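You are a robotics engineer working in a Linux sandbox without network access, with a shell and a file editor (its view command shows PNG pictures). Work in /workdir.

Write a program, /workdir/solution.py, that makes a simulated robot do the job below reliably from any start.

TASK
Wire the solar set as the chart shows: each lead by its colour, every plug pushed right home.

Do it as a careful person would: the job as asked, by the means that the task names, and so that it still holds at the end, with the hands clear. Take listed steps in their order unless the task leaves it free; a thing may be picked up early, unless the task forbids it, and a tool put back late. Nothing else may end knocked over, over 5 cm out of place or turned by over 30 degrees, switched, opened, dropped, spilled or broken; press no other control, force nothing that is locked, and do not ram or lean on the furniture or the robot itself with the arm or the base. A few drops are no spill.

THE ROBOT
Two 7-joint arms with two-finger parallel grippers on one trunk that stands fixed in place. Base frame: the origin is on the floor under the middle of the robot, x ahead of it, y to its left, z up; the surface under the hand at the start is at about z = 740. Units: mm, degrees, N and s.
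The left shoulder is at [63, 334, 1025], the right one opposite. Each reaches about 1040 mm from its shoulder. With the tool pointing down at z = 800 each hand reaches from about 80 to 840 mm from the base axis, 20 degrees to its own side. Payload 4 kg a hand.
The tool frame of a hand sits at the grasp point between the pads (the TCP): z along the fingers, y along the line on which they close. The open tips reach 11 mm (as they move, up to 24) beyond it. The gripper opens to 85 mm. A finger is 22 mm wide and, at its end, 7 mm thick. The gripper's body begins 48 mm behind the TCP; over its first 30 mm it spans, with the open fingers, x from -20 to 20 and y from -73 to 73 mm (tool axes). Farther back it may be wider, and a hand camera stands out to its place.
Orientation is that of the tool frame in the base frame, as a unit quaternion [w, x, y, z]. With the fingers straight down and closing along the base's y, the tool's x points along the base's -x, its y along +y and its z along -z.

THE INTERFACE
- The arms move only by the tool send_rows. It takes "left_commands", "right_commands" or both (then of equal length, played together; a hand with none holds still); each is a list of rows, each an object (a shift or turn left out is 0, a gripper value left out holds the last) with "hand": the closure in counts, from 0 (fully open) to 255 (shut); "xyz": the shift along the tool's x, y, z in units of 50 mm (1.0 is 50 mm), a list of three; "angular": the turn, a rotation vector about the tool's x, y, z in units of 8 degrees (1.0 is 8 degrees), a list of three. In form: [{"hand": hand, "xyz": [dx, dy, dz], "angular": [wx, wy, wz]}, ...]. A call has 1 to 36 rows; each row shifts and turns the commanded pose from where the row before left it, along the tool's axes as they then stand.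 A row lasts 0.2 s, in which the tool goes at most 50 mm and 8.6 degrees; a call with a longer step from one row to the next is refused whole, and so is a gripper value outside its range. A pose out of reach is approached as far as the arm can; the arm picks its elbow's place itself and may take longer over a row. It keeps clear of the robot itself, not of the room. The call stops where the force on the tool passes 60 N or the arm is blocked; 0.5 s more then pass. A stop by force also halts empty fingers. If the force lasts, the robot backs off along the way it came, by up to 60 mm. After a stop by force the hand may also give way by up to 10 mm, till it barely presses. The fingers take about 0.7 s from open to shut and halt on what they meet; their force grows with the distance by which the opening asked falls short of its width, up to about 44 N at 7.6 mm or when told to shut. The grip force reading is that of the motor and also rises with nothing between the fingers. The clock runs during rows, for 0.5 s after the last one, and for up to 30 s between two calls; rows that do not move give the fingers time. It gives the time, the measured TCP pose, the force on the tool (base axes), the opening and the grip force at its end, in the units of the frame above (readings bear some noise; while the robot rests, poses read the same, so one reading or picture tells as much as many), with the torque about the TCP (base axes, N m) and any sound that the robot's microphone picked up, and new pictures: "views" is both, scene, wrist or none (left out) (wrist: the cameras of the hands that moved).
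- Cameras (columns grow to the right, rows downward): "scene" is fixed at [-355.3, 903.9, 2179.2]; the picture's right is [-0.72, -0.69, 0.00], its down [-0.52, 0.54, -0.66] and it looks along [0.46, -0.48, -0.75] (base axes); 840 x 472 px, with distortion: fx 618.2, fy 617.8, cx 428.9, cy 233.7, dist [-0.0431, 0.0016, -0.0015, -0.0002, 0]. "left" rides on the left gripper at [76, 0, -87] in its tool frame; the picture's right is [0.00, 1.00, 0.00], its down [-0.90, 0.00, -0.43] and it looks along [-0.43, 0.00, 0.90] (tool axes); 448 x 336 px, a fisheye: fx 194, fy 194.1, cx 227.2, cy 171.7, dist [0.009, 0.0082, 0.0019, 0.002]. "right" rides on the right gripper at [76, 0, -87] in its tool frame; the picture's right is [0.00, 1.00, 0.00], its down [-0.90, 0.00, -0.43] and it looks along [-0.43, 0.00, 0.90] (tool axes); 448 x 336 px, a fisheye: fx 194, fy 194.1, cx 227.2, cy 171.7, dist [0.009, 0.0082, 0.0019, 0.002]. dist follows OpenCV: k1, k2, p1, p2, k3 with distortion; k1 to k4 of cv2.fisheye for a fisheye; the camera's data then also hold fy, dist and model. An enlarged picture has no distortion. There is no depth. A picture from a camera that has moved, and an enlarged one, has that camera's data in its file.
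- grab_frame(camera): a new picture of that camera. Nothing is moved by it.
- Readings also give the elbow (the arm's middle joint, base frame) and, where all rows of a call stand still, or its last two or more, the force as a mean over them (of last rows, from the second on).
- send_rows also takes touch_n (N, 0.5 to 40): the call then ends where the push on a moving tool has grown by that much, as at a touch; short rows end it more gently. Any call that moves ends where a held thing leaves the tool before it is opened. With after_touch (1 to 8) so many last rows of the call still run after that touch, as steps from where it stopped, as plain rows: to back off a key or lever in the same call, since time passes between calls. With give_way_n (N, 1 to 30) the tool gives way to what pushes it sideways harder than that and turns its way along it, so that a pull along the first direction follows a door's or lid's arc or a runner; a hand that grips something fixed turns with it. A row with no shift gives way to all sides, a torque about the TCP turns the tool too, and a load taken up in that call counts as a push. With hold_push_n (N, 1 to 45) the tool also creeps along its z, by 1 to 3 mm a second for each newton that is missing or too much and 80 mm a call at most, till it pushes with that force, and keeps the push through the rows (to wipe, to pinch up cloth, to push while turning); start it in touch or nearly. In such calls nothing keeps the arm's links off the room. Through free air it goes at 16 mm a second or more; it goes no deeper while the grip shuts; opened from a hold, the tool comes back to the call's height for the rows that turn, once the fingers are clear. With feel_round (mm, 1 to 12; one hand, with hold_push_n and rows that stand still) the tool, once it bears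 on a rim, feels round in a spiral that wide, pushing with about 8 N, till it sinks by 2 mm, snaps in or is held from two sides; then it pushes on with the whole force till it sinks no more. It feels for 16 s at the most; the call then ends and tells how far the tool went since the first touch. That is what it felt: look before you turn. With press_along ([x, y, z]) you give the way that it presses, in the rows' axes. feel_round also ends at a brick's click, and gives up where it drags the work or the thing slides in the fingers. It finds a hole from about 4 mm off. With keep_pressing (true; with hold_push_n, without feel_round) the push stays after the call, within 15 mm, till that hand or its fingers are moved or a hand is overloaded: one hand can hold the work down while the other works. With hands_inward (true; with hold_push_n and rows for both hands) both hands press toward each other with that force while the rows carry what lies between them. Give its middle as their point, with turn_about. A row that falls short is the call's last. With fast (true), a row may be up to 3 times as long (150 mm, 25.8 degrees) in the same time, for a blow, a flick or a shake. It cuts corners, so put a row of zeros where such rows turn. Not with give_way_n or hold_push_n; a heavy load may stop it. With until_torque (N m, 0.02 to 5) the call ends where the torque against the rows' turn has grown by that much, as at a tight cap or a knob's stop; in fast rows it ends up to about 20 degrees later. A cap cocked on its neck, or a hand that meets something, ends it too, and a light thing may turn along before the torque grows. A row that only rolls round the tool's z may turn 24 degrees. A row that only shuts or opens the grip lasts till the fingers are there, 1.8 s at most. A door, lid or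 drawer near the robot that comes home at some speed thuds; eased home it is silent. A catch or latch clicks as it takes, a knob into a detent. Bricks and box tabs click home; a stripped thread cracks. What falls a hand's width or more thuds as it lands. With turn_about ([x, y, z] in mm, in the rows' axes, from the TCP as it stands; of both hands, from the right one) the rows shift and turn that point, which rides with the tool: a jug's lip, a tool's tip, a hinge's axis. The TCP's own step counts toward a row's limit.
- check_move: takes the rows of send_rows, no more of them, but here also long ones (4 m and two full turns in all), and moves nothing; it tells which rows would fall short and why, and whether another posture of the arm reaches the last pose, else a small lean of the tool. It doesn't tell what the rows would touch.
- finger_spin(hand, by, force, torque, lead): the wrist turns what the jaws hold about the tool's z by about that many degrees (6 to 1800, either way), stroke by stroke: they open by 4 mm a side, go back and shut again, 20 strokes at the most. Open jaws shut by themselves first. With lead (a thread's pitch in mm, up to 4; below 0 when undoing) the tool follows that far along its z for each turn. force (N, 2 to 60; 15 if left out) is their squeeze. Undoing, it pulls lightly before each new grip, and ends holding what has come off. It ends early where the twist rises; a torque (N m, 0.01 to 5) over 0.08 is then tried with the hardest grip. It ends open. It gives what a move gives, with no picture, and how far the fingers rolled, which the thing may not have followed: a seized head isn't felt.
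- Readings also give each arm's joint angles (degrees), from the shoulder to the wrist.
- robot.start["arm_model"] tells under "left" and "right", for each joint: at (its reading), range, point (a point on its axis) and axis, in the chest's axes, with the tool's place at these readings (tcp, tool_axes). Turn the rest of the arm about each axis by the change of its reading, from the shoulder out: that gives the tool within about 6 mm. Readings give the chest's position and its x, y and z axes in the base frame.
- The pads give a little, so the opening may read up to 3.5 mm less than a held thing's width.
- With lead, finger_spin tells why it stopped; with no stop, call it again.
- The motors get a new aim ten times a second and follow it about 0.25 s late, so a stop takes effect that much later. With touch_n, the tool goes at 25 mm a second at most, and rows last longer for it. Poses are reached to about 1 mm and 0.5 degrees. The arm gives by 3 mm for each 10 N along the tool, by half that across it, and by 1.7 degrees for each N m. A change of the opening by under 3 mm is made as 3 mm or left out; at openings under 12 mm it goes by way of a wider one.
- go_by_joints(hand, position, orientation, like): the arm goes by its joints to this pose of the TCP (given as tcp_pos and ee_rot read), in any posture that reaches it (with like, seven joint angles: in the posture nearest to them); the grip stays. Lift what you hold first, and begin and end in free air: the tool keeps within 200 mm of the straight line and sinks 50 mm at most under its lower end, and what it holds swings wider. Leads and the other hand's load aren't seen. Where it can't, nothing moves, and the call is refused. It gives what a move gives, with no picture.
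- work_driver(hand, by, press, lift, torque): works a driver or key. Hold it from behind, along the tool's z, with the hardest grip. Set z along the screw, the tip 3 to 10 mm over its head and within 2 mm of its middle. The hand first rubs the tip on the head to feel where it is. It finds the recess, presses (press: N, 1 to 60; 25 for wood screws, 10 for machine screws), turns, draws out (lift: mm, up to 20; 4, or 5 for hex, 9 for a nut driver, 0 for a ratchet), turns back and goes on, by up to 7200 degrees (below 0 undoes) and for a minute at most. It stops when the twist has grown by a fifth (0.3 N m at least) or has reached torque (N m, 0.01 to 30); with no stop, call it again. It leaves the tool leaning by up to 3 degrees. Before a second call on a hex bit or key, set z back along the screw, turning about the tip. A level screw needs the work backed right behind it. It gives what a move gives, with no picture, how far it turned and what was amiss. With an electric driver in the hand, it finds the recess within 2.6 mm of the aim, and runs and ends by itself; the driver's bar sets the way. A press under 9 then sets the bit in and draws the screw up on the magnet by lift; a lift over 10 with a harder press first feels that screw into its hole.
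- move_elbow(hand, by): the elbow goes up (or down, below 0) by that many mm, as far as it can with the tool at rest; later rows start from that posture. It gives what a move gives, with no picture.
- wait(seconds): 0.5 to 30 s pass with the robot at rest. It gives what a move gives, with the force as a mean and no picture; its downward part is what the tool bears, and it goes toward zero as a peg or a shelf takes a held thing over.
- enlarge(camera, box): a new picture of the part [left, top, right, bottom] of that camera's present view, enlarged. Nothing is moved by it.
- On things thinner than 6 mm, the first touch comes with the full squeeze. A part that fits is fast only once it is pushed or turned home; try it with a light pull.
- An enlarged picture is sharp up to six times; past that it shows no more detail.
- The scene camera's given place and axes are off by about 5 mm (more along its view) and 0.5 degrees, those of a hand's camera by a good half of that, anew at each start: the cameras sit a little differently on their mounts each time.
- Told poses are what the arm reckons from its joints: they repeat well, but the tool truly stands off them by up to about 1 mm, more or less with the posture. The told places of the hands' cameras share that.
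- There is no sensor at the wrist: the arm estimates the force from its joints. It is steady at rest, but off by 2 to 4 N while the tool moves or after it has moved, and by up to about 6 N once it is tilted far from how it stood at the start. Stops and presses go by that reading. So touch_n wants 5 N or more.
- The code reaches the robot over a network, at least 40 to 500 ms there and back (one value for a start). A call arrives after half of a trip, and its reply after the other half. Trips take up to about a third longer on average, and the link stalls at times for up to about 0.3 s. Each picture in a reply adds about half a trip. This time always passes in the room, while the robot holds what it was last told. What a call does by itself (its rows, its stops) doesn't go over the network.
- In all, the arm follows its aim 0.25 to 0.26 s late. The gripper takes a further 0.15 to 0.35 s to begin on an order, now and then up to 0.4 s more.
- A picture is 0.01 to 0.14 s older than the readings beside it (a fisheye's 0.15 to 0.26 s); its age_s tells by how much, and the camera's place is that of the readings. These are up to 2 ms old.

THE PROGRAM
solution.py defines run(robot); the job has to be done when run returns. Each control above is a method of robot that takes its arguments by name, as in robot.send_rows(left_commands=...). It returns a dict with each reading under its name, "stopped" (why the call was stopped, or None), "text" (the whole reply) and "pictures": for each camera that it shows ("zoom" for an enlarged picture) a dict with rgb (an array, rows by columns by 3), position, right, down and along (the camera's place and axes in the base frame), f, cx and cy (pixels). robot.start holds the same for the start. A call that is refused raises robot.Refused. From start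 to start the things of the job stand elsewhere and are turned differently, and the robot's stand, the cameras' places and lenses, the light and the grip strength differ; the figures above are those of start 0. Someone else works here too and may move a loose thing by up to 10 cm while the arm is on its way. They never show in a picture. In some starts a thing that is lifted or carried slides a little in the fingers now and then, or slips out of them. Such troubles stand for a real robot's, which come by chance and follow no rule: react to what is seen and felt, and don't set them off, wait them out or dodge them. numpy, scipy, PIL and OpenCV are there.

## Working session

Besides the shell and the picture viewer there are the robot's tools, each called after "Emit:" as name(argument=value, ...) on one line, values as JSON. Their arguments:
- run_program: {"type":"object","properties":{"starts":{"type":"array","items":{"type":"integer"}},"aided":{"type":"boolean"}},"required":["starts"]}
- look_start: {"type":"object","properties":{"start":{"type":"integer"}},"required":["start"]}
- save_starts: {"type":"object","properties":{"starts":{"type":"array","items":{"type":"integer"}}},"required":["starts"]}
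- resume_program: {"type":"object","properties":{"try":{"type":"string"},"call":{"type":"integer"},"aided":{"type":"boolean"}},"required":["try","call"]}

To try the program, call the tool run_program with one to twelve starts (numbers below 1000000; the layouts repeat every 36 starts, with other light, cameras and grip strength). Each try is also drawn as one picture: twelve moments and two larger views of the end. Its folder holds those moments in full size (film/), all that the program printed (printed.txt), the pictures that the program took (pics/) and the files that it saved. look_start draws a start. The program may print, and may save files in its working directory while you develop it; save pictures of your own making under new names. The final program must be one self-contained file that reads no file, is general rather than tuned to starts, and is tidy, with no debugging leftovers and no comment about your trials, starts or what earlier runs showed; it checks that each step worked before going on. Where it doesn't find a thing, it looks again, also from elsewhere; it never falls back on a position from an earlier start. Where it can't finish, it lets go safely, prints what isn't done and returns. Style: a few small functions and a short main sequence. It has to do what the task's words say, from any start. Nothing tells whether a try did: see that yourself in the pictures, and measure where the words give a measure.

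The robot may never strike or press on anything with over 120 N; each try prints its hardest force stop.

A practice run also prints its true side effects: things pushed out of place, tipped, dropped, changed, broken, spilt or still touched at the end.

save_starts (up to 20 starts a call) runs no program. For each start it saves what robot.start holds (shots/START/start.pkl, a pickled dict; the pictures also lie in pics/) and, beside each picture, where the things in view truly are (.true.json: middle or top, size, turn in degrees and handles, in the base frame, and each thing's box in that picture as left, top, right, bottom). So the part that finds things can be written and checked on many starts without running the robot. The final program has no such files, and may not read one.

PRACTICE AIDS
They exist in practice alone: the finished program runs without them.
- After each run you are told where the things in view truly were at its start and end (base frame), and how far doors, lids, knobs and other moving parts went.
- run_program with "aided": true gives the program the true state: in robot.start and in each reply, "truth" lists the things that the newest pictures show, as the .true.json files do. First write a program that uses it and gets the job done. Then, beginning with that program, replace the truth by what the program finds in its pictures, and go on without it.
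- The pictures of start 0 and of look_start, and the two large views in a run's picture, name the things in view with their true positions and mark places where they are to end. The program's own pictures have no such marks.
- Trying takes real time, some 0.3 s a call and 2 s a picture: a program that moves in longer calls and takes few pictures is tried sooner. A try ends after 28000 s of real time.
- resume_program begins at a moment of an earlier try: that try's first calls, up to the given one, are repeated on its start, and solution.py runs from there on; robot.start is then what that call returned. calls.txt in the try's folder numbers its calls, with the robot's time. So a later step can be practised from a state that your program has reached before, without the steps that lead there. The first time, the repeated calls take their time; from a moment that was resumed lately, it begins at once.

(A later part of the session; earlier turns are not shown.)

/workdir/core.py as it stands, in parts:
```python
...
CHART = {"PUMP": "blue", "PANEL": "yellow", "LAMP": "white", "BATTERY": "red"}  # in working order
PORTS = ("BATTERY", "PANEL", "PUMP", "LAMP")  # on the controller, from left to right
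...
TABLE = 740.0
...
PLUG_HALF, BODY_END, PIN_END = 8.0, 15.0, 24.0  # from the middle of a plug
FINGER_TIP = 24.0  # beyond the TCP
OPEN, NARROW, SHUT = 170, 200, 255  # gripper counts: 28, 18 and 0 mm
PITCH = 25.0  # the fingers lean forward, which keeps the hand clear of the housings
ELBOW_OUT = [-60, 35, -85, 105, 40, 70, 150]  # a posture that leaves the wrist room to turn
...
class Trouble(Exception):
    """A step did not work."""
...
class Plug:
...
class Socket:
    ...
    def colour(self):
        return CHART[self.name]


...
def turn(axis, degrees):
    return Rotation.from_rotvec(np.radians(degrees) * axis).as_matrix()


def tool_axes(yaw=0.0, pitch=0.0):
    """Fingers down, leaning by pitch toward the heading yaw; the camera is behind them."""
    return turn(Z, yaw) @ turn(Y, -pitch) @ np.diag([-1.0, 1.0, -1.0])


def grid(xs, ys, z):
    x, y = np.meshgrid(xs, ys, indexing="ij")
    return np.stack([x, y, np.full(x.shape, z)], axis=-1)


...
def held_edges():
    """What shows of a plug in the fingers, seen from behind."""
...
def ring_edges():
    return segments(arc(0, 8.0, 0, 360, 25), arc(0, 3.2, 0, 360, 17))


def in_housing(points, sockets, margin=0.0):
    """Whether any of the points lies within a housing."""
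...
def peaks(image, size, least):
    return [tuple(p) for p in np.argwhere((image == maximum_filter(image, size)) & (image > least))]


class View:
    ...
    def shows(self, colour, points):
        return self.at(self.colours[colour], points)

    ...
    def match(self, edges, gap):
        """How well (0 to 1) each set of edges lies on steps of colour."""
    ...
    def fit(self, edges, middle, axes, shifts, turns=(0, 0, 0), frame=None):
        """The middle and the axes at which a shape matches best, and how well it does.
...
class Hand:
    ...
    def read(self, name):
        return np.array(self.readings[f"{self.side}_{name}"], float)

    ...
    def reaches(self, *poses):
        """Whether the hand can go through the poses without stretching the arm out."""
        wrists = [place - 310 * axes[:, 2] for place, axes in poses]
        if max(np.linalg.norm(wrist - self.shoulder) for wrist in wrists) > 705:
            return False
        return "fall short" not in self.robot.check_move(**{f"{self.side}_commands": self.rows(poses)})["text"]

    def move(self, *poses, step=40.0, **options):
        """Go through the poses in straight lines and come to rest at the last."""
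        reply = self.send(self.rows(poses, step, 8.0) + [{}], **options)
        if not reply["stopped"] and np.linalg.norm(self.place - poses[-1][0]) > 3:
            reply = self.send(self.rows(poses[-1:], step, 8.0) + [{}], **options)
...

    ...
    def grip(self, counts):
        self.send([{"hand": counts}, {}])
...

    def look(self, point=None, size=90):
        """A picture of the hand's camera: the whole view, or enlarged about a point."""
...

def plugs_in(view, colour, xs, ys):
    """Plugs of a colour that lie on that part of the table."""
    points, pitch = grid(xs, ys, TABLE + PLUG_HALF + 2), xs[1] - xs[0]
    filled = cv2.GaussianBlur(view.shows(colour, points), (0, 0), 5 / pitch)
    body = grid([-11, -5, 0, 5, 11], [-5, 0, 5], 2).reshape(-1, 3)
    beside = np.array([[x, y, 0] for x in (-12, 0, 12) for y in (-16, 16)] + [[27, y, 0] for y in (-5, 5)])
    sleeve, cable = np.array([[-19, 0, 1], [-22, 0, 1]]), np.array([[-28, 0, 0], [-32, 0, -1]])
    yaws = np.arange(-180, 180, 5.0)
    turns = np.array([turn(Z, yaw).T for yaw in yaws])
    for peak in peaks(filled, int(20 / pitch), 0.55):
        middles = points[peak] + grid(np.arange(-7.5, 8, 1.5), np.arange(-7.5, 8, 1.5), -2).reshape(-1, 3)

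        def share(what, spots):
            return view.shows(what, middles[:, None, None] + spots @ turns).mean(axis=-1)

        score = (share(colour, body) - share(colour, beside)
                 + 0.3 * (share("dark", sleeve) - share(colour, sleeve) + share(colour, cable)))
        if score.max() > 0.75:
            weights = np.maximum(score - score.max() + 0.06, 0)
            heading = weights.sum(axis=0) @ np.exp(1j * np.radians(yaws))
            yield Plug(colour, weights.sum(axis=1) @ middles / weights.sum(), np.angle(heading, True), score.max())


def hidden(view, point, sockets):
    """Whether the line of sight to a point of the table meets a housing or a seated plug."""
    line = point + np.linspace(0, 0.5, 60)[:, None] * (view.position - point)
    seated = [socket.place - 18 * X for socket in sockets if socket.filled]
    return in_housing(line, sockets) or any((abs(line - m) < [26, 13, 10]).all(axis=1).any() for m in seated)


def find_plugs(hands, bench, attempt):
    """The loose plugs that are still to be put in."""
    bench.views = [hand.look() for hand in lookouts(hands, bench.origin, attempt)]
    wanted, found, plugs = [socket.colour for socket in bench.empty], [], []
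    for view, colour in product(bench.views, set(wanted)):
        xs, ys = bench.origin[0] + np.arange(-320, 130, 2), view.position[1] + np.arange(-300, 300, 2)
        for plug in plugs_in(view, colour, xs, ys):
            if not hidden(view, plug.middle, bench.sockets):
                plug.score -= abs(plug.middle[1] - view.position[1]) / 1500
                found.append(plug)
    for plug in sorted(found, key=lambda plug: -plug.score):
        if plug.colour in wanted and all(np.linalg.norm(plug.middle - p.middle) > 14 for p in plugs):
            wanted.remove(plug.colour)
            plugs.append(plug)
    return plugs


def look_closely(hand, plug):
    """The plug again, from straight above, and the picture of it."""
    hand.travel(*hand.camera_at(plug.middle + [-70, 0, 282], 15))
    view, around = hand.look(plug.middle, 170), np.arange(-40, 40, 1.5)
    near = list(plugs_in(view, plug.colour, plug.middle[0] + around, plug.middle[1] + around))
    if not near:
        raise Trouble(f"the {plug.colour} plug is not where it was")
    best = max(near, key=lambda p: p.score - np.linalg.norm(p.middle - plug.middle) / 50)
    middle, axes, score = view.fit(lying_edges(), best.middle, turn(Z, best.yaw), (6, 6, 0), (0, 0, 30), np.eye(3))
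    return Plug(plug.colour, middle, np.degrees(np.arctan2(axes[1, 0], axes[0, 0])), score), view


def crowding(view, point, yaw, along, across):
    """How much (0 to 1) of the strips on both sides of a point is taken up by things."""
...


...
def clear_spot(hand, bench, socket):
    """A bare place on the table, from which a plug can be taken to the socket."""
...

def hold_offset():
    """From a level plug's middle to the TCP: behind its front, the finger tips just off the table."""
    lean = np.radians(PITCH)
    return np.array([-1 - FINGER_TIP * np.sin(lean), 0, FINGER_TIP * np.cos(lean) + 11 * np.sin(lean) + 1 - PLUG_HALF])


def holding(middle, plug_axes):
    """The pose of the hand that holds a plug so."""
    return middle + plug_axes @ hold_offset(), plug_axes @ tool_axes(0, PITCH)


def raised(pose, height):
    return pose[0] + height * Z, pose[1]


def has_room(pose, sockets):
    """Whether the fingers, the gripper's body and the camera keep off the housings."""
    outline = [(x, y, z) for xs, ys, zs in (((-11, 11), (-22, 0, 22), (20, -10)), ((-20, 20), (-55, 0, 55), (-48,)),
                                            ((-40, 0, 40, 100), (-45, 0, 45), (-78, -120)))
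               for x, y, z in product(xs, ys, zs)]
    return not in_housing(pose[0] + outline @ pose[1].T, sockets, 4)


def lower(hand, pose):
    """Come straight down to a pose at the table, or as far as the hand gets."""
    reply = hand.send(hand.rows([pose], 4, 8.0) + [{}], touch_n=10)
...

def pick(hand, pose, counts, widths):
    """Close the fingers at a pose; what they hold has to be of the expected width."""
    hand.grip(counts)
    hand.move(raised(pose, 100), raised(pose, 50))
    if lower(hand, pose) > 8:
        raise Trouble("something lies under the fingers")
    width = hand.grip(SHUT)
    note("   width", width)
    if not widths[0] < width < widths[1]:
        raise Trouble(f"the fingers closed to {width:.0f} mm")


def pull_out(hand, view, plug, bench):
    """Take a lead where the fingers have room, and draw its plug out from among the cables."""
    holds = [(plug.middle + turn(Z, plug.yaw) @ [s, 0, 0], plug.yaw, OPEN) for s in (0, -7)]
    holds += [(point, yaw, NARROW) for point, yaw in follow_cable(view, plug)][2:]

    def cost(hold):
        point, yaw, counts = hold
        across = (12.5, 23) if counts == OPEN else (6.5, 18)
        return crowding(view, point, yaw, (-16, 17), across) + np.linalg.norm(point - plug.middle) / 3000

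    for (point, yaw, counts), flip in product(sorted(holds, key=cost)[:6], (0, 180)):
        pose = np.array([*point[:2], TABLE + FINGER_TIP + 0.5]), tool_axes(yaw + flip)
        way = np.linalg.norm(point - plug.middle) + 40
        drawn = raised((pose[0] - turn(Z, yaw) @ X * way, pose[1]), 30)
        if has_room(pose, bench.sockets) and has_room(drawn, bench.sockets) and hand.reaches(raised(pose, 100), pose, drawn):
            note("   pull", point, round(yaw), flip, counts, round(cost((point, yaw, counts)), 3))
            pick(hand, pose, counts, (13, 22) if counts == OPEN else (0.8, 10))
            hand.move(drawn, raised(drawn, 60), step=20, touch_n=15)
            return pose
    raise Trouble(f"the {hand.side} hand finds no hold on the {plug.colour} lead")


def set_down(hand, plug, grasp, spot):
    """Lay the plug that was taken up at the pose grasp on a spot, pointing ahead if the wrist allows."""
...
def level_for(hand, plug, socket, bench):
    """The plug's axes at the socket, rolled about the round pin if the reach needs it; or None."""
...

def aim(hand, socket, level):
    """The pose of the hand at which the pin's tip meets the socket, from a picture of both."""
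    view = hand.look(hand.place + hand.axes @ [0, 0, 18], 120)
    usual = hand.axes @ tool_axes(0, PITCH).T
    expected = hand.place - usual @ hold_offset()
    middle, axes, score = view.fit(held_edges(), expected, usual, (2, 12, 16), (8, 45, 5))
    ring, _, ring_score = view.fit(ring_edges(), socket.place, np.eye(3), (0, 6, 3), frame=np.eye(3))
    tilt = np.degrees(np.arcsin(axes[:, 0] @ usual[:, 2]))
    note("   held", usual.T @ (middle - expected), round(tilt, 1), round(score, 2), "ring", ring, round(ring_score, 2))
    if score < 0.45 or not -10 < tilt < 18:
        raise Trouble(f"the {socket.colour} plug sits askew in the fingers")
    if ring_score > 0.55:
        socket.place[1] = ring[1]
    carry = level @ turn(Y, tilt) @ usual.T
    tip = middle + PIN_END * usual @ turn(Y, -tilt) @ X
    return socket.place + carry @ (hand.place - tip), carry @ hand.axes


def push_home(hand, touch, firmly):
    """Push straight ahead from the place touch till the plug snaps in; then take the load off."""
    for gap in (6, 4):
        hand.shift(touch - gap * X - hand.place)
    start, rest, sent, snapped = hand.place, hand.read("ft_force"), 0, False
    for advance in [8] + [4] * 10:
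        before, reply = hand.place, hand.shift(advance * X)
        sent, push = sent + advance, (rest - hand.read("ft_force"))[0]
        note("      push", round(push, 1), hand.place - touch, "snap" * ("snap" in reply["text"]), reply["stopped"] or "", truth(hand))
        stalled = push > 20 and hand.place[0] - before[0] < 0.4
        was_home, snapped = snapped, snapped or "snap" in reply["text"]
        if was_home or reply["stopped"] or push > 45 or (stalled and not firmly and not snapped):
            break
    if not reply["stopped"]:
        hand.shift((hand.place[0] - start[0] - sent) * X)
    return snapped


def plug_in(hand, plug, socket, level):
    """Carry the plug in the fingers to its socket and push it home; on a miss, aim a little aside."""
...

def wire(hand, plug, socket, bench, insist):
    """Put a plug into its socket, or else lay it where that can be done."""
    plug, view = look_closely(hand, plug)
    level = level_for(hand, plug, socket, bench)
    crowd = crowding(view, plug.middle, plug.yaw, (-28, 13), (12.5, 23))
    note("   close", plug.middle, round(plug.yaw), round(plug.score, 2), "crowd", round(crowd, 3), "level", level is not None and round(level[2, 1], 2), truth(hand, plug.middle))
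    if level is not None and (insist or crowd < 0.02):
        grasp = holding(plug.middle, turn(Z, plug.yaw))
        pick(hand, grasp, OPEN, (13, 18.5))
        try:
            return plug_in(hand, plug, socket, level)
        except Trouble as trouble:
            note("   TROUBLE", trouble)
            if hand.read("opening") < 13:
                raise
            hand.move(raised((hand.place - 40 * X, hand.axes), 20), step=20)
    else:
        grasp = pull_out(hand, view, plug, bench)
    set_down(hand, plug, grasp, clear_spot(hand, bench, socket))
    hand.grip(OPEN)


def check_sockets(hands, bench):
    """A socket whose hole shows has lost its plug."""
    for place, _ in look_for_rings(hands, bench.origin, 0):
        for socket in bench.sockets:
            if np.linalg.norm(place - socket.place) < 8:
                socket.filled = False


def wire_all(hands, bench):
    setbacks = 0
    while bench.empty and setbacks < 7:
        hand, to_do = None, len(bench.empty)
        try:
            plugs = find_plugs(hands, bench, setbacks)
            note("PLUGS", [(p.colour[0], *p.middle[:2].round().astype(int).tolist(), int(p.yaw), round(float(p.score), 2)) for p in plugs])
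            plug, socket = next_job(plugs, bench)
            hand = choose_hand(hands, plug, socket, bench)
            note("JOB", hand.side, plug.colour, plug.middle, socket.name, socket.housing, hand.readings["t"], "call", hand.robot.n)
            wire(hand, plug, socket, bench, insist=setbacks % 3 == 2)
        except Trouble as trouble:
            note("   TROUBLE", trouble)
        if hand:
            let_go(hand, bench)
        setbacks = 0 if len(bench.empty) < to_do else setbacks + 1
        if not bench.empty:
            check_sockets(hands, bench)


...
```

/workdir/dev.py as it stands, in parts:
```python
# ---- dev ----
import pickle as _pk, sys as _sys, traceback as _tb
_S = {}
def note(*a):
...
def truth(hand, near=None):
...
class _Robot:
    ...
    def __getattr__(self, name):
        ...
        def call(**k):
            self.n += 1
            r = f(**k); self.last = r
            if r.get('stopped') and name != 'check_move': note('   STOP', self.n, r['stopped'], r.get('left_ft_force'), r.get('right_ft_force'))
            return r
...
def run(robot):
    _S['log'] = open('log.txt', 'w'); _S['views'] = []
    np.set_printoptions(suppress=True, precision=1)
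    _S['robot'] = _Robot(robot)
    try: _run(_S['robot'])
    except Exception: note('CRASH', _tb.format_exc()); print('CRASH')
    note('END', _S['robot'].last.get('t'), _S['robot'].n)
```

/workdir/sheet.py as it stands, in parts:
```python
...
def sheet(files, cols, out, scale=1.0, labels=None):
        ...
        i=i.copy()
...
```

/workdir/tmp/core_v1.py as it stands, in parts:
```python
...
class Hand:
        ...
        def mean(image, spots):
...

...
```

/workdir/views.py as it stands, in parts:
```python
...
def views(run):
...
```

```bash
cd /workdir && python - <<'E'
s=open('core.py').read()
a=s.index('def plugs_in'); b=s.index('def find_plugs')
s=s[:a]+'''def hidden(view, point, sockets):
    """Whether the line of sight to a point of the table meets a housing or a seated plug."""
    line = point + np.linspace(0, 0.5, 60)[:, None] * (view.position - point)
    seated = [socket.place - 18 * X for socket in sockets if socket.filled]
    return in_housing(line, sockets) or any((abs(line - m) < [26, 13, 10]).all(axis=1).any() for m in seated)


def plugs_in(view, colour, xs, ys, sockets):
    """Plugs of a colour that lie on that part of the table."""
    points = grid(np.arange(*xs, 2), np.arange(*ys, 2), TABLE + PLUG_HALF + 2)
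    filled = cv2.GaussianBlur(view.shows(colour, points), (0, 0), 2.5)
    body = grid([-11, -5, 0, 5, 11], [-5, 0, 5], 2).reshape(-1, 3)
    beside = np.array([[x, y, 0] for x in (-12, 0, 12) for y in (-16, 16)] + [[27, y, 0] for y in (-5, 5)])
    sleeve, cable = np.array([[-19, 0, 1], [-22, 0, 1]]), np.array([[-28, 0, 0], [-32, 0, -1]])
    yaws = np.arange(-180, 180, 10.0)
    turns = np.array([turn(Z, yaw).T for yaw in yaws])
    for peak in peaks(filled + 1e-6 * points[..., 0], 10, 0.55):
        if hidden(view, points[peak], sockets):
            continue
        middles = points[peak] + grid(np.arange(-8, 9, 2), np.arange(-8, 9, 2), -2).reshape(-1, 3)

        def share(what, spots):
            return view.shows(what, middles[:, None, None] + spots @ turns).mean(axis=-1)

        score = (share(colour, body) - share(colour, beside)
                 + 0.3 * (share("dark", sleeve) - share(colour, sleeve) + share(colour, cable)))
        i, j = np.unravel_index(score.argmax(), score.shape)
        if score[i, j] > 0.75:
            yield Plug(colour, middles[i], yaws[j], score[i, j])


'''+s[b:]
s=s.replace('''        xs, ys = bench.origin[0] + np.arange(-320, 130, 2), view.position[1] + np.arange(-300, 300, 2)
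        for plug in plugs_in(view, colour, xs, ys):
            if not hidden(view, plug.middle, bench.sockets):
                plug.score -= abs(plug.middle[1] - view.position[1]) / 1500
                found.append(plug)
''','''        xs, ys = bench.origin[0] + [-320, 130], view.position[1] + [-300, 300]
        for plug in plugs_in(view, colour, xs, ys, bench.sockets):
            plug.score -= abs(plug.middle[1] - view.position[1]) / 1500
            found.append(plug)
''')
s=s.replace('''def look_closely(hand, plug):''','''def look_closely(hand, plug, bench):''')
s=s.replace('''    view, around = hand.look(plug.middle, 170), np.arange(-40, 40, 1.5)
    near = list(plugs_in(view, plug.colour, plug.middle[0] + around, plug.middle[1] + around))
''','''    view = hand.look(plug.middle, 170)
    near = list(plugs_in(view, plug.colour, plug.middle[0] + [-40, 40], plug.middle[1] + [-40, 40], bench.sockets))
''')
s=s.replace('look_closely(hand, plug)\n','look_closely(hand, plug, bench)\n')

a=s.index('def hold_offset'); b=s.index('def raised')
s=s[:a]+'''def hold_offset():
    """From a level plug's middle to the TCP: behind its front, the finger tips just off the table."""
    lean = np.radians(PITCH)
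    return np.array([-1 - FINGER_TIP * np.sin(lean), 0, FINGER_TIP * np.cos(lean) + 11 * np.sin(lean) + 1 - PLUG_HALF])


def holding(middle, plug_axes):
    """The pose of the hand that holds a plug so."""
    return middle + plug_axes @ hold_offset(), plug_axes @ tool_axes(0, PITCH)


def held_plug(hand):
    """The picture of the plug in the fingers, the plug's middle, its axes and by how much its nose dips."""
    view = hand.look(hand.place + hand.axes @ [0, 0, 18], 120)
    usual = hand.axes @ tool_axes(0, PITCH).T
    expected = hand.place - usual @ hold_offset()
    middle, axes, score = view.fit(held_edges(), expected, usual, (2, 12, 16), (8, 45, 5))
    dip = -np.degrees(np.arcsin(axes[:, 0] @ usual[:, 2]))
    note("   held", usual.T @ (middle - expected), "dip", round(dip, 1), round(score, 2), "at", middle, truth(hand))
    if score < 0.4:
        raise Trouble("no plug shows in the fingers")
    return view, middle, usual @ turn(Y, dip), dip


'''+s[b:]

a=s.index('def pick('); b=s.index('def pull_out')
s=s[:a]+'''def close_on(hand, widths):
    width = hand.grip(SHUT)
    note("   width", width)
    if not widths[0] < width < widths[1]:
        raise Trouble(f"the fingers closed to {width:.0f} mm")


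def pick(hand, pose, counts, widths):
    """Close the fingers at a pose; what they hold has to be of the expected width."""
    hand.grip(counts)
    hand.move(raised(pose, 100), raised(pose, 50))
    if lower(hand, pose) > 8:
        raise Trouble("something lies under the fingers")
    close_on(hand, widths)


def pick_plug(hand, plug, bench):
    """Take a plug by its body. Where its cable props it up, take it anew with the hand tipped to suit."""
    pick(hand, holding(plug.middle, turn(Z, plug.yaw)), OPEN, BODY_WIDTHS)
    for _ in range(2):
        _, middle, axes, dip = held_plug(hand)
        if dip < 9:
            break
        poses = (holding(middle, axes @ turn(Y, -spare)) for spare in (0, 10, 20) if spare < dip - 5)
        pose = next((pose for pose in poses if has_room(pose, bench.sockets) and hand.reaches(pose)), None)
        if pose:
            hand.grip(OPEN)
            hand.move(raised(pose, 6), step=5, touch_n=15)
            lower(hand, raised(pose, max(0, TABLE + 1 - lowest_tip(pose))))
            close_on(hand, BODY_WIDTHS)


'''+s[b:]
s=s.replace('''def has_room(''','''def lowest_tip(pose):
    place, axes = pose
    return place[2] + FINGER_TIP * axes[2, 2] - 11 * abs(axes[2, 0])


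def has_room(''')
s=s.replace('''PITCH = 25.0 ''','''BODY_WIDTHS, CABLE_WIDTHS = (13, 18.5), (0.8, 10)  # openings that tell what the fingers hold
PITCH = 25.0 ''')
s=s.replace('(13, 22) if counts == OPEN else (0.8, 10)','(13, 25) if counts == OPEN else CABLE_WIDTHS')

a=s.index('def aim('); b=s.index('def push_home')
s=s[:a]+'''def aim(hand, socket, level):
    """The pose of the hand at which the pin's tip meets the socket, from a picture of both."""
    view, middle, axes, dip = held_plug(hand)
    if not -12 < dip < 22:
        raise Trouble(f"the {socket.colour} plug sits askew in the fingers")
    ring, _, score = view.fit(ring_edges(), socket.place, np.eye(3), (0, 6, 3), frame=np.eye(3))
    note("   ring", ring, round(score, 2))
    if score > 0.55:
        socket.place[1] = ring[1]
    carry = level @ axes.T
    return socket.place + carry @ (hand.place - middle - PIN_END * axes[:, 0]), carry @ hand.axes


'''+s[b:]

a=s.index('def wire(hand'); b=s.index('def check_sockets')
s=s[:a]+'''def wire(hand, plug, socket, bench, setbacks):
    """Put a plug into its socket, or else lay it where that can be done."""
    plug, view = look_closely(hand, plug, bench)
    level = level_for(hand, plug, socket, bench)
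    crowd = crowding(view, plug.middle, plug.yaw, (-15, 12), (12.5, 23))
    note("   close", plug.middle, round(plug.yaw), round(plug.score, 2), "crowd", round(crowd, 3), "level", level is not None and round(level[2, 1], 2), truth(hand, plug.middle))
    if level is not None and crowd < (0.06, 0.06, 1)[setbacks % 3]:
        pick_plug(hand, plug, bench)
        grasp = hand.place, hand.axes
        try:
            return plug_in(hand, plug, socket, level)
        except Trouble as trouble:
            note("   TROUBLE", trouble)
            if hand.read("opening") < BODY_WIDTHS[0]:
                raise
            hand.move(raised((hand.place - 40 * X, hand.axes), 20), step=20)
    else:
        grasp = pull_out(hand, view, plug, bench)
    set_down(hand, plug, grasp, clear_spot(hand, bench, socket))
    hand.grip(OPEN)


'''+s[b:]
s=s.replace('insist=setbacks % 3 == 2','setbacks')
open('core.py','w').write(s)
d=open('dev.py').read()
d=d.replace('import pickle as _pk,','import time as _t, pickle as _pk,')
d=d.replace('''            r = f(**k); self.last = r
''','''            t0 = _t.time(); r = f(**k); self.last = r
            key = name + ('_touch' if 'touch_n' in k else ''); e = _S['times'].setdefault(key, [0, 0.0]); e[0] += 1; e[1] += _t.time() - t0
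''').replace("_S['views'] = []","_S['views'] = []; _S['times'] = {}; t0 = _t.time()").replace("_S['robot'].n)\n","_S['robot'].n, round(_t.time() - t0), {k: (n, round(t)) for k, (n, t) in _S['times'].items()})\n")
open('dev.py','w').write(d)
E
cat > tmp/t12.py <<'E'
import sys,time; sys.path.insert(0,'/workdir')
from views import *
vs=[v for v in views('017_start0') if v['who']=='<listcomp>' or v['who']=='find_plugs']
socks=[Socket(n,h,np.array([605,100+y,780.])) for n,h,y in [('PANEL','PANEL',360),('BATTERY','BATTERY',195),('LAMP','LAMP',-182),('PUMP','PUMP',-335)]+[(n,'CONTROLLER',y) for n,y in zip(PORTS,(72,24,-24,-72))]]
for v in vs[:4]:
    V=view(v); t0=time.time()
    print([(p.colour[0],*p.middle[:2].round().tolist(),int(p.yaw),round(float(p.score),2)) for c in CHART.values() for p in plugs_in(V,c,(285,735),V.position[1]+np.array([-300,300]),socks)],round(time.time()-t0,2))
E
python tmp/t12.py; cat core.py dev.py > solution.py
```

```text
[('b', 437.0, 188.0, 30, 1.31), ('w', 523.0, 546.0, 10, 1.59), ('w', 563.0, 402.0, 10, 1.6)] 0.03
[('b', 439.0, 189.0, 30, 1.42), ('b', 521.0, 63.0, 30, 1.45), ('y', 345.0, -61.0, -10, 0.91), ('y', 415.0, 47.0, 40, 1.2), ('y', 439.0, -53.0, -110, 0.77), ('y', 507.0, -75.0, 40, 1.11), ('w', 563.0, 405.0, 20, 1.58)] 0.06
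[('y', 335.0, -21.0, 0, 0.78), ('y', 389.0, 17.0, -120, 0.96), ('y', 509.0, -73.0, 40, 1.5), ('w', 311.0, -493.0, 80, 0.87), ('r', 513.0, -209.0, 20, 1.54), ('r', 565.0, -349.0, 20, 1.58)] 0.05
[('b', 441.0, 189.0, 30, 1.43), ('b', 521.0, 63.0, 30, 1.44), ('y', 417.0, 45.0, 40, 1.56), ('y', 507.0, -71.0, 40, 1.54), ('w', 311.0, -243.0, 80, 0.87), ('w', 393.0, 173.0, 30, 0.78), ('w', 417.0, 201.0, -170, 0.87), ('r', 513.0, -207.0, 20, 1.55)] 0.06
```

Emit:
run_program(starts=[0,1,2,3], aided=true)

```text
start 0: the program ran to its end; ended at 924 s after 529 calls; force stops 0; side effects: none; picture: runs/018_start0/film.png
truly, at the start (base frame, mm): yellow lead middle [396.0, -65.0, 743.0]; yellow plug middle [416.0, 46.0, 748.0], turned -52.0 degrees; yellow plug middle [508.0, -73.0, 748.0], turned -52.0 degrees; red lead middle [460.0, -307.0, 743.0]; red plug middle [512.0, -207.0, 748.0], turned -70.0 degrees; red plug middle [565.0, -348.0, 748.0], turned -70.0 degrees; white lead middle [461.0, 454.0, 743.0]; white plug middle [521.0, 549.0, 748.0], turned -74.0 degrees; white plug middle [562.0, 405.0, 748.0], turned -74.0 degrees; blue lead middle [401.0, 140.0, 743.0]; blue plug middle [438.0, 191.0, 748.0], turned -57.0 degrees; blue plug middle [520.0, 65.0, 748.0], turned -57.0 degrees
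truly, at the end (base frame, mm): yellow lead middle [505.0, 283.0, 752.0]; yellow plug middle [590.0, 459.0, 780.0], turned -88.0 degrees; yellow plug middle [590.0, 124.0, 780.0], turned -91.0 degrees; red lead middle [511.0, 234.0, 754.0]; red plug middle [591.0, 295.0, 780.0], turned -90.0 degrees; red plug middle [590.0, 172.0, 781.0], turned -90.0 degrees; white lead middle [510.0, -8.0, 753.0]; white plug middle [591.0, 28.0, 780.0], turned -90.0 degrees; white plug middle [591.0, -85.0, 780.0], turned -90.0 degrees; blue lead middle [535.0, -39.0, 757.0]; blue plug middle [590.0, 76.0, 780.0], turned -90.0 degrees; blue plug middle [591.0, -235.0, 780.0], turned -91.0 degrees

start 1: the program ran to its end; ended at 449 s after 255 calls; force stops 0; side effects: sun yellow lead is still touched; picture: runs/018_start1/film.png
truly, at the start (base frame, mm): yellow lead middle [444.0, -115.0, 743.0]; yellow plug middle [552.0, -84.0, 748.0], turned -116.0 degrees; yellow plug middle [487.0, -219.0, 748.0], turned -116.0 degrees; red lead middle [429.0, -386.0, 743.0]; red plug middle [492.0, -293.0, 748.0], turned -76.0 degrees; red plug middle [528.0, -439.0, 748.0], turned -76.0 degrees; white lead middle [462.0, 347.0, 743.0]; white plug middle [560.0, 403.0, 748.0], turned -102.0 degrees; white plug middle [528.0, 256.0, 748.0], turned -102.0 degrees; blue lead middle [492.0, 67.0, 743.0]; blue plug middle [586.0, 129.0, 748.0], turned -98.0 degrees; blue plug middle [564.0, -20.0, 748.0], turned -98.0 degrees
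truly, at the end (base frame, mm): yellow lead middle [549.0, 83.0, 852.0]; yellow plug middle [640.0, 308.0, 780.0], turned -85.0 degrees; yellow plug middle [640.0, -26.0, 782.0], turned -90.0 degrees; red lead middle [429.0, -386.0, 743.0]; red plug middle [493.0, -294.0, 748.0], turned -74.0 degrees; red plug middle [528.0, -439.0, 748.0], turned -76.0 degrees; white lead middle [430.0, 118.0, 743.0]; white plug middle [521.0, 312.0, 748.0], turned -44.0 degrees; white plug middle [475.0, -49.0, 748.0], turned -121.0 degrees; blue lead middle [529.0, -213.0, 756.0]; blue plug middle [641.0, -74.0, 780.0], turned -90.0 degrees; blue plug middle [641.0, -385.0, 780.0], turned -91.0 degrees; wiring chart middle [941.0, 49.0, 873.0], turned -84.0 degrees
CRASH

start 2: the program ran to its end; ended at 940 s after 523 calls; force stops 0; side effects: none; picture: runs/018_start2/film.png
truly, at the start (base frame, mm): yellow lead middle [436.0, -151.0, 743.0]; yellow plug middle [461.0, -42.0, 748.0], turned -55.0 degrees; yellow plug middle [548.0, -164.0, 748.0], turned -55.0 degrees; red lead middle [516.0, -365.0, 743.0]; red plug middle [556.0, -261.0, 748.0], turned -63.0 degrees; red plug middle [624.0, -394.0, 748.0], turned -63.0 degrees; white lead middle [472.0, 485.0, 743.0]; white plug middle [583.0, 498.0, 748.0], turned -125.0 degrees; white plug middle [496.0, 376.0, 748.0], turned -125.0 degrees; blue lead middle [415.0, 181.0, 743.0]; blue plug middle [520.0, 219.0, 748.0], turned -112.0 degrees; blue plug middle [465.0, 80.0, 748.0], turned -112.0 degrees
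truly, at the end (base frame, mm): yellow lead middle [503.0, 205.0, 753.0]; yellow plug middle [590.0, 410.0, 780.0], turned -89.0 degrees; yellow plug middle [590.0, 74.0, 780.0], turned -89.0 degrees; red lead middle [511.0, 179.0, 753.0]; red plug middle [591.0, 245.0, 780.0], turned -90.0 degrees; red plug middle [591.0, 122.0, 780.0], turned -90.0 degrees; white lead middle [482.0, -71.0, 782.0]; white plug middle [591.0, -22.0, 780.0], turned -90.0 degrees; white plug middle [591.0, -135.0, 780.0], turned -90.0 degrees; blue lead middle [507.0, -118.0, 752.0]; blue plug middle [591.0, 26.0, 780.0], turned -90.0 degrees; blue plug middle [591.0, -285.0, 780.0], turned -90.0 degrees

start 3: the program ran to its end; ended at 1370 s after 702 calls; force stops 1, the hardest at 60 N; side effects: none; picture: runs/018_start3/film.png
truly, at the start (base frame, mm): yellow lead middle [493.0, -71.0, 743.0]; yellow plug middle [574.0, 5.0, 748.0], turned -89.0 degrees; yellow plug middle [577.0, -145.0, 748.0], turned -89.0 degrees; red lead middle [387.0, -343.0, 742.0]; red plug middle [447.0, -248.0, 748.0], turned -75.0 degrees; red plug middle [487.0, -393.0, 748.0], turned -75.0 degrees; white lead middle [536.0, 248.0, 744.0]; white plug middle [599.0, 280.0, 751.0], turned -90.0 degrees; white plug middle [615.0, 135.0, 748.0], turned -86.0 degrees; blue lead middle [478.0, 164.0, 743.0]; blue plug middle [588.0, 186.0, 748.0], turned -120.0 degrees; blue plug middle [512.0, 57.0, 748.0], turned -120.0 degrees
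truly, at the end (base frame, mm): yellow lead middle [566.0, 199.0, 752.0]; yellow plug middle [641.0, 360.0, 780.0], turned -89.0 degrees; yellow plug middle [641.0, 24.0, 780.0], turned -90.0 degrees; red lead middle [558.0, 123.0, 753.0]; red plug middle [641.0, 195.0, 780.0], turned -90.0 degrees; red plug middle [640.0, 72.0, 780.0], turned -90.0 degrees; white lead middle [576.0, -83.0, 753.0]; white plug middle [641.0, -72.0, 780.0], turned -90.0 degrees; white plug middle [641.0, -185.0, 780.0], turned -89.0 degrees; blue lead middle [531.0, -165.0, 754.0]; blue plug middle [641.0, -24.0, 780.0], turned -90.0 degrees; blue plug middle [640.0, -335.0, 779.0], turned -90.0 degrees
```

```bash
cd /workdir; cat > brief.sh <<'E'
#!/bin/bash
# brief.sh RUN : the log without the survey lines, pushes in one line
python - "$1" <<'P'
import sys,re
out=[];push=[]
for l in open(f'runs/{sys.argv[1]}/log.txt'):
    l=l.rstrip()
    if l.startswith(('PLUGS','CAL','RINGS')): continue
    m=re.match(r'\s+push (\S+) \[\s*(\S+)\s+(\S+)\s+(\S+?)\s*\] (snap)?',l)
    if m: push.append(f"{float(m[1]):.0f}@{m[2]}{'!' if m[5] else ''}"); continue
    if push: out[-1]+=' | push '+' '.join(push); push=[]
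    l=re.sub(r'\s+',' ',l).replace('[ ','[')
    if l.startswith(' lower') and l.endswith('None'): continue
    if l.startswith((' width',' ring')): out[-1]+=' ;'+l; continue
    out.append(l)
print('\n'.join(x[:260] for x in out))
P
E
chmod +x brief.sh; ./brief.sh 018_start1; tail -qn1 runs/018_start*/log.txt
```

```text
JOB right blue [565. -23. 748.] PUMP PUMP 52.1 call 41
 close [565.4 -19.9 748. ] -9 0.62 crowd 0.0 level 0.0 | true [564. -20. 748.] yaw -8 tilt 90 ; width 15.7
 held [-0.7 -0.1 -0.4] dip 0.4 0.58 at [565.4 -19.9 747.6] | true [565. -20. 748.] yaw -8 tilt 90
 held [0.2 0.1 -0.8] dip -0.3 0.58 at [605.6 -386.2 776.6] | true [604. -386. 777.] yaw 0 tilt 90 ; ring [655. -385.4 780.1] 0.68 | push 3@3.6 7@5.5 12@7. 12@10.9! 20@11.5
JOB right blue [547. 13.3 748. ] PUMP CONTROLLER 128.7 call 80
 close [550.1 13.9 748. ] 56 0.59 crowd 0.0 level 0.0 | true [549. 14. 748.] yaw 55 tilt 90 ; width 15.7
 held [-0.2 -0. -0.3] dip 0.3 0.56 at [550.5 13.6 747.4] | true [550. 13. 748.] yaw 55 tilt 90
 held [1.2 -0. -0.8] dip -0.5 0.59 at [607.8 -74.5 775.9] | true [605. -74. 777.] yaw 0 tilt 90 ; ring [655. -74.2 780.2] 0.75 | push 3@3.8 6@5.6 10@7. 14@8.4 15@12.4! 22@12.5
JOB left yellow [553. -86.3 748. ] PANEL PANEL 197.6 call 120
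 close [551.2 -83.7 748. ] -25 0.66 crowd 0.22 level 0.0 | true [552. -84. 748.] yaw -26 tilt 90
 pull [480.2 -49.2 746. ] -25 0 200 0.026 ; width 3.2
 set down [525. 100. 748.] 0
JOB left yellow [527. 97. 748.] PANEL PANEL 259.9 call 153
 close [524.7 96.1 748. ] -3 0.65 crowd 0.0 level 0.0 | true [525. 96. 748.] yaw -3 tilt 89 ; width 15.7
 held [-1.1 -0.1 0.3] dip 0.5 0.6 at [524.3 95.6 748.4] | true [525. 95. 748.] yaw -3 tilt 90
 held [0.2 0.4 -0.3] dip -0.1 0.61 at [607.5 311.1 776.9] | true [607. 310. 777.] yaw 0 tilt 90 ; ring [655. 310.8 779.6] 0.71 | push 2@2.5 6@4.5 7@8.5 10@10.1! 18@10.2
JOB right yellow [473. -65.5 748. ] PANEL CONTROLLER 329.7 call 192
 close [473.3 -64.2 748. ] -70 0.64 crowd 0.003 level 0.0 | true [472. -65. 748.] yaw -72 tilt 90 ; width 15.7
 held [0.2 -0. -0.1] dip -0.3 0.6 at [474.5 -64.8 747.6] | true [474. -63. 748.] yaw -70 tilt 90
 held [0.2 -0. -0.1] dip -0.2 0.66 at [606.3 -26.7 777.1] | true [605. -26. 778.] yaw 0 tilt 90 ; ring [655. -26.3 780.3] 0.76 | push 2@3.3 5@5.4 10@6.6 12@9.3 16@11.4! 24@11.7
JOB left white [529. 256. 748.] LAMP LAMP 397.6 call 232
 close [527.5 255.8 748. ] -12 0.7 crowd 0.007 level -0.26 | true [528. 256. 748.] yaw -12 tilt 90 ; width 15.7
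 held [5.6 1.2 -15.9] dip 39.9 0.43 at [533.9 256.4 732.1] | true [528. 256. 748.] yaw -12 tilt 90 ; width 15.7
 held [-4. 0. -4.2] dip -37.3 0.48 at [530.3 259.5 743.6] | true [530. 259. 748.] yaw -13 tilt 90
 STOP 249 stopped in row 5 (left hand): the force on the tool changed by as much as was asked; the commanded pose now lies on the row's line, as far along as the tool got [-2.8, 0.1, 2.5] [1.6, 0.9, -1.3]
 TROUBLE the left hand did not get there (stopped in row 5 (left hand): the force on the tool changed by as much as was asked; the commanded pose now lies on the row's line, as far along as the tool got)
 set down [445. -100. 748.] 0
 STOP 252 stopped in row 18 (left hand): the force on the tool changed by as much as was asked; the commanded pose now lies on the row's line, as far along as the tool got [2.3, 5.9, -1.7] [1.4, 1.4, -1.5]
 TROUBLE the left hand did not get there (stopped in row 18 (left hand): the force on the tool changed by as much as was asked; the commanded pose now lies on the row's line, as far along as the tool got)
 STOP 255 stopped in row 8 (left hand): the arm was blocked; the commanded pose is now the measured one [5.8, 5.1, -8.7] [1.3, 0.6, -1.2]
CRASH Traceback (most recent call last):
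 File "solution.py", line 835, in run
 try: _run(_S['robot'])
 ~~~~^^^^^^^^^^^^^
 File "solution.py", line 790, in run
 wire_all(hands, bench)
 ~~~~~~~~^^^^^^^^^^^^^^
 File "solution.py", line 778, in wire_all
 let_go(hand, bench)
 ~~~~~~^^^^^^^^^^^^^
 File "solution.py", line 640, in let_go
 hand.move((up, hand.axes), (np.array([min(up[0], bench.origin[0] - 150), up[1], TABLE + 260]), hand.axes))
 ~~~~~~~~~^^^^^^^^^^^^^^^^^^^^^^^^^^^^^^^^^^^^^^^^^^^^^^^^^^^^^^^^^^^^^^^^^^^^^^^^^^^^^^^^^^^^^^^^^^^^^^^^^
 File "solution.py", line 291, in move
 raise Trouble(f"the {self.side} hand did not get there ({reply['stopped']})")
<run_path>.Trouble: the left hand did not get there (stopped in row 8 (left hand): the arm was blocked; the commanded pose is now the measured one)

END 448.5 255 908 {'send_rows': (115, 316), 'enlarge': (22, 19), 'check_move': (52, 18), 'grab_frame': (26, 22), 'go_by_joints': (21, 67), 'send_rows_touch': (19, 461)}
END 924.1 529 1606 {'send_rows': (239, 536), 'enlarge': (39, 30), 'check_move': (115, 25), 'grab_frame': (54, 38), 'go_by_joints': (45, 167), 'send_rows_touch': (37, 800)}
END 448.5 255 908 {'send_rows': (115, 316), 'enlarge': (22, 19), 'check_move': (52, 18), 'grab_frame': (26, 22), 'go_by_joints': (21, 67), 'send_rows_touch': (19, 461)}
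END 940.2 523 1727 {'send_rows': (237, 550), 'enlarge': (40, 29), 'check_move': (110, 27), 'grab_frame': (54, 36), 'go_by_joints': (45, 156), 'send_rows_touch': (37, 918)}
END 1369.8 702 2352 {'send_rows': (309, 850), 'enlarge': (52, 52), 'check_move': (155, 73), 'grab_frame': (74, 59), 'go_by_joints': (62, 208), 'send_rows_touch': (50, 1097)}
```

```bash
cd /workdir && ./brief.sh 018_start3
```

```text
JOB right blue [511.5 56.9 748. ] PUMP PUMP 58.0 call 41
 close [511.8 57.2 748. ] -31 0.62 crowd 0.0 level 0.0 | true [512. 57. 748.] yaw -30 tilt 90 ; width 15.6
 held [2.3 -0.1 -1.7] dip -0.3 0.57 at [513.6 55.8 746.6] | true [512. 57. 748.] yaw -31 tilt 90
 held [4. -0.1 -2.5] dip -1.1 0.61 at [609. -334.5 774.6] | true [605. -335. 777.] yaw 0 tilt 90 ; ring [653.5 -335. 779.5] 0.69 | push 2@4. 4@6.8 7@8.1 14@10. 19@10.8 19@14.8! 26@15.3
JOB left blue [565.5 155.7 748. ] PUMP CONTROLLER 146.3 call 83
 close [567.3 155.9 748. ] 65 0.6 crowd 0.0 level 0.0 | true [568. 156. 748.] yaw 66 tilt 90 ; width 15.6
 held [5.4 -0.1 -3.7] dip -0.9 0.48 at [569.2 160.5 744.9] | true [567. 156. 748.] yaw 65 tilt 90
 held [1.5 0. -1.6] dip 0.0 0.62 at [607.3 -24.1 774.9] | true [606. -24. 776.] yaw 0 tilt 90 ; ring [653.5 -24.1 780.1] 0.77 | push 2@3.3 7@5.1 13@7. 17@8. 16@12.2! 23@12.5
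JOB left yellow [573.5 5.9 748. ] PANEL PANEL 225.5 call 123
 close [574.2 5.9 748. ] 1 0.71 crowd 0.0 level 0.0 | true [574. 5. 748.] yaw 1 tilt 90 ; width 15.6
 held [-0.5 -0.1 -0.2] dip 1.2 0.62 at [573.9 5.7 747.1] | true [574. 5. 748.] yaw 1 tilt 90
 held [-0.1 -0.3 0.2] dip -0.1 0.65 at [605.4 360.1 777.3] | true [606. 361. 778.] yaw 0 tilt 90 ; ring [653.5 359.4 779.8] 0.75 | push 3@2.9 6@4.5 12@6.3 18@7.3 18@11.5! 25@11.7
JOB right yellow [579.5 -141.8 748. ] PANEL CONTROLLER 310.8 call 163
 close [581.3 -139.3 748. ] -44 0.65 crowd 0.159 level 0.0 | true [581. -140. 748.] yaw -46 tilt 90
 pull [527.9 -88.2 746. ] -44 0 200 0.061 ; width 0.0
 TROUBLE the fingers closed to 0 mm
JOB right yellow [583.5 -126.1 748. ] PANEL CONTROLLER 356.5 call 191
 close [583.9 -124.2 748. ] -52 0.66 crowd 0.189 level 0.0 | true [584. -125. 748.] yaw -51 tilt 90
 pull [559.5 -93.8 746. ] -49 0 200 0.013 ; width 2.8
 set down [433.5 13.6 748. ] 0
 STOP 203 stopped in row 5 (right hand): the force on the tool changed by as much as was asked; the commanded pose now lies on the row's line, as far along as the tool got [-0.2, 0.6, 1.3] [5.1, 0.9, -4.0]
 TROUBLE the right hand did not get there (stopped in row 5 (right hand): the force on the tool changed by as much as was asked; the commanded pose now lies on the row's line, as far along as the tool got)
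JOB right yellow [513.5 -36.1 748. ] PANEL CONTROLLER 417.5 call 222
 close [514.7 -35.9 748. ] -20 0.67 crowd 0.194 level 0.0 | true [514. -36. 748.] yaw -20 tilt 88 ; width 16.4
 held [5.8 0.8 -9.8] dip 38.4 0.53 at [520.2 -37.7 739.2] | true [523. -41. 749.] yaw -23 tilt 90 ; width 16.4
 held [5. -0.7 8. ] dip -39.6 0.55 at [529.1 -41.3 748.9] | true [529. -42. 748.] yaw -22 tilt 89
 STOP 239 stopped in row 3 (right hand): the force on the tool changed by as much as was asked; the commanded pose now lies on the row's line, as far along as the tool got [1.8, 0.6, -0.5] [-1.4, 1.4, -2.9]
 TROUBLE the right hand did not get there (stopped in row 3 (right hand): the force on the tool changed by as much as was asked; the commanded pose now lies on the row's line, as far along as the tool got)
 set down [523.5 23.6 748. ] 0
JOB left yellow [541.5 17.6 748. ] PANEL CONTROLLER 491.6 call 262
 close [542.3 17.8 748. ] -9 0.65 crowd 0.06 level 0.0 | true [543. 18. 748.] yaw -8 tilt 90
 STOP 270 stopped in row 1 (left hand): the force on the tool passed its limit at 60 N (the readings are from after the stop); the commanded pose is now the measured one [2.5, 0.4, 2.1] [-1.0, 3.0, -1.4] ; width 25.2
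 TROUBLE the fingers closed to 25 mm
JOB left yellow [539.5 10.1 748. ] PANEL CONTROLLER 535.1 call 288
 close [537.9 13.4 748. ] -11 0.66 crowd 0.076 level 0.0 | true [538. 14. 748.] yaw -10 tilt 90
 pull [475.9 28.7 746. ] -23 0 200 0.021 ; width 3.2
 set down [573.5 -36.4 748. ] 0
JOB right yellow [577.5 -35. 748. ] PANEL CONTROLLER 603.2 call 320
 close [575.9 -36.5 748. ] -1 0.72 crowd 0.0 level 0.0 | true [575. -37. 749.] yaw -1 tilt 83 ; width 15.6
 held [0.6 -0.1 0.5] dip 6.7 0.62 at [576.3 -35.6 748.1] | true [575. -36. 749.] yaw -2 tilt 84
 held [0. 0. 1.] dip 6.2 0.69 at [605.1 23.6 777.7] | true [604. 24. 778.] yaw 0 tilt 84 ; ring [653.5 24. 779.8] 0.75 | push 2@3.2 5@5.9 9@7.5 10@11.8! 17@12.2
JOB right white [509.5 53.2 748. ] LAMP LAMP 676.0 call 359
 close [509. 54.4 748. ] -17 0.75 crowd 0.215 level 0.0 | true [509. 54. 748.] yaw -18 tilt 90
 pull [465.7 75.4 746. ] -47 0 200 0.017 ; width 3.2
 set down [493.5 -130. 748. ] 0
JOB right white [493.5 -135. 748. ] LAMP LAMP 748.1 call 392
 close [495. -132.9 748. ] -6 0.76 crowd 0.0 level 0.0 | true [495. -133. 748.] yaw -6 tilt 90 ; width 15.6
 held [2.5 -0.3 -1.9] dip -0.9 0.56 at [498.1 -133.2 745.8] | true [495. -133. 748.] yaw -6 tilt 90
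 held [2.8 -0.1 -2.1] dip -0.6 0.57 at [608.2 -184.9 774.2] | true [604. -185. 777.] yaw 0 tilt 90 ; ring [653.5 -185.1 779.8] 0.8 | push 3@3.9 4@6.9 8@8.6 12@10.2 15@13.1 21@14.9! 28@15.2
JOB left white [525.5 139.5 748. ] LAMP CONTROLLER 822.4 call 433
 close [525.1 139.3 748. ] 48 0.71 crowd 0.119 level 0.0 | true [526. 139. 748.] yaw 49 tilt 90
 pull [485.4 103.5 746. ] 24 0 200 0.019 ; width 2.8
 set down [463.5 -120.4 748. ] 0
JOB right white [465.5 -129.6 748. ] LAMP CONTROLLER 890.3 call 465
 close [465.1 -126.4 748. ] -5 0.75 crowd 0.128 level 0.0 | true [464. -127. 752.] yaw -5 tilt 91
 pull [426.4 -121.9 746. ] -11 0 200 0.013 ; width 2.8
 set down [573.5 -50.4 748. ] 0
JOB right white [575.5 -57.7 748. ] LAMP CONTROLLER 958.9 call 497
 close [575.6 -53.8 748. ] 1 0.75 crowd 0.07 level 0.0 | true [574. -54. 751.] yaw 1 tilt 84 ; width 15.6
 held [-0.4 -0.2 2.5] dip 5.4 0.65 at [575.5 -53.6 750.8] | true [574. -54. 752.] yaw 2 tilt 85
 held [-0.5 0.1 2.4] dip 5.2 0.7 at [605.1 -70.4 779.1] | true [604. -70. 780.] yaw 0 tilt 84 ; ring [653.5 -72. 779.8] 0.76 | push 1@3.4 4@6. 8@8. 8@12.8! 18@12.9
JOB right red [447.5 -249.5 748. ] BATTERY BATTERY 1029.7 call 536
 close [447.5 -248.1 748. ] 15 0.58 crowd 0.0 level 0.0 | true [447. -248. 748.] yaw 15 tilt 90 ; width 15.6
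 held [-7.4 1.1 9.1] dip -18.4 0.42 at [441. -248.7 757.1] | true [447. -248. 748.] yaw 15 tilt 90
 held [-0.4 -0.1 -0.9] dip 0.1 0.62 at [604.8 194.4 777.5] | true [604. 194. 778.] yaw 0 tilt 90 ; ring [653.5 194.9 779.6] 0.7 | push 2@2.9 4@4.7 7@6.2 13@7.4 14@11.7! 21@11.9
JOB right red [463.5 -184.3 748. ] BATTERY CONTROLLER 1120.2 call 576
 close [463.9 -181.7 748. ] -68 0.58 crowd 0.0 level 0.0 | true [464. -183. 748.] yaw -69 tilt 90 ; width 15.6
 held [1.7 -0.1 -1.3] dip 0.7 0.54 at [464.7 -183.1 747. ] | true [465. -182. 748.] yaw -68 tilt 90
 held [3.5 0.1 -1.9] dip -0.5 0.62 at [608.7 72.6 776.5] | true [606. 72. 778.] yaw 0 tilt 90 ; ring [653.5 72.2 780.1] 0.77 | push -2@4. 2@5.9 7@7.6 11@8.8 12@12.4 17@13.9! 23@14.1
JOB left blue [627.5 45.3 748. ] PUMP CONTROLLER 1224.8 call 631
 close [627.9 47.8 748. ] 11 0.64 crowd 0.197 level 0.0 | true [629. 47. 748.] yaw 11 tilt 90
 pull [548.3 11.5 746. ] 29 0 200 0.029 ; width 3.2
 set down [463.5 35.9 748. ] 0
JOB left blue [405.5 48.6 748. ] PUMP CONTROLLER 1290.1 call 663
 close [405.9 47.9 748. ] 58 0.6 crowd 0.0 level 0.0 | true [407. 47. 748.] yaw 58 tilt 90 ; width 15.6
 held [-0.9 -0.2 -0.6] dip 0.4 0.57 at [406.2 47.4 747.8] | true [406. 47. 748.] yaw 58 tilt 90
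 held [0. -0. -1.1] dip 0.2 0.62 at [605.7 -24.4 775.5] | true [605. -25. 776.] yaw 0 tilt 90 ; ring [653.5 -24. 780. ] 0.76 | push 2@3. 5@4.8 11@6.6 16@7.3 15@11.9! 22@12.
END 1369.8 702 2352 {'send_rows': (309, 850), 'enlarge': (52, 52), 'check_move': (155, 73), 'grab_frame': (74, 59), 'go_by_joints': (62, 208), 'send_rows_touch': (50, 1097)}
```

```bash
cd /workdir && python - <<'E'
from views import *
from sheet import sheet
import glob
fs=[];ls=[]
for run,ns in (('018_start1',(232,250)),('018_start3',(222,240)),('018_start3',(536,548)),('018_start3',(262,270))):
    for v in views(run):
        if ns[0]<=v['n']<=ns[1] and v['who'] in('look_closely','held_plug'): fs.append(v['file']); ls.append(f"{run[-1]}:{v['n']}")
fs=[cv2.imread(f) for f in fs]
sheet(fs,5,'tmp/a.png',0.7,ls)
print(glob.glob('runs/018_start1/film/*'))
E
```

```text
['runs/018_start1/film/06_172s.png', 'runs/018_start1/film/02_52s.png', 'runs/018_start1/film/10_401s.png', 'runs/018_start1/film/11_449s.png', 'runs/018_start1/film/08_260s.png', 'runs/018_start1/film/07_220s.png', 'runs/018_start1/film/05_137s.png', 'runs/018_start1/film/00_0s.png', 'runs/018_start1/film/01_19s.png', 'runs/018_start1/film/09_323s.png', 'runs/018_start1/film/03_88s.png', 'runs/018_start1/film/04_107s.png']
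```

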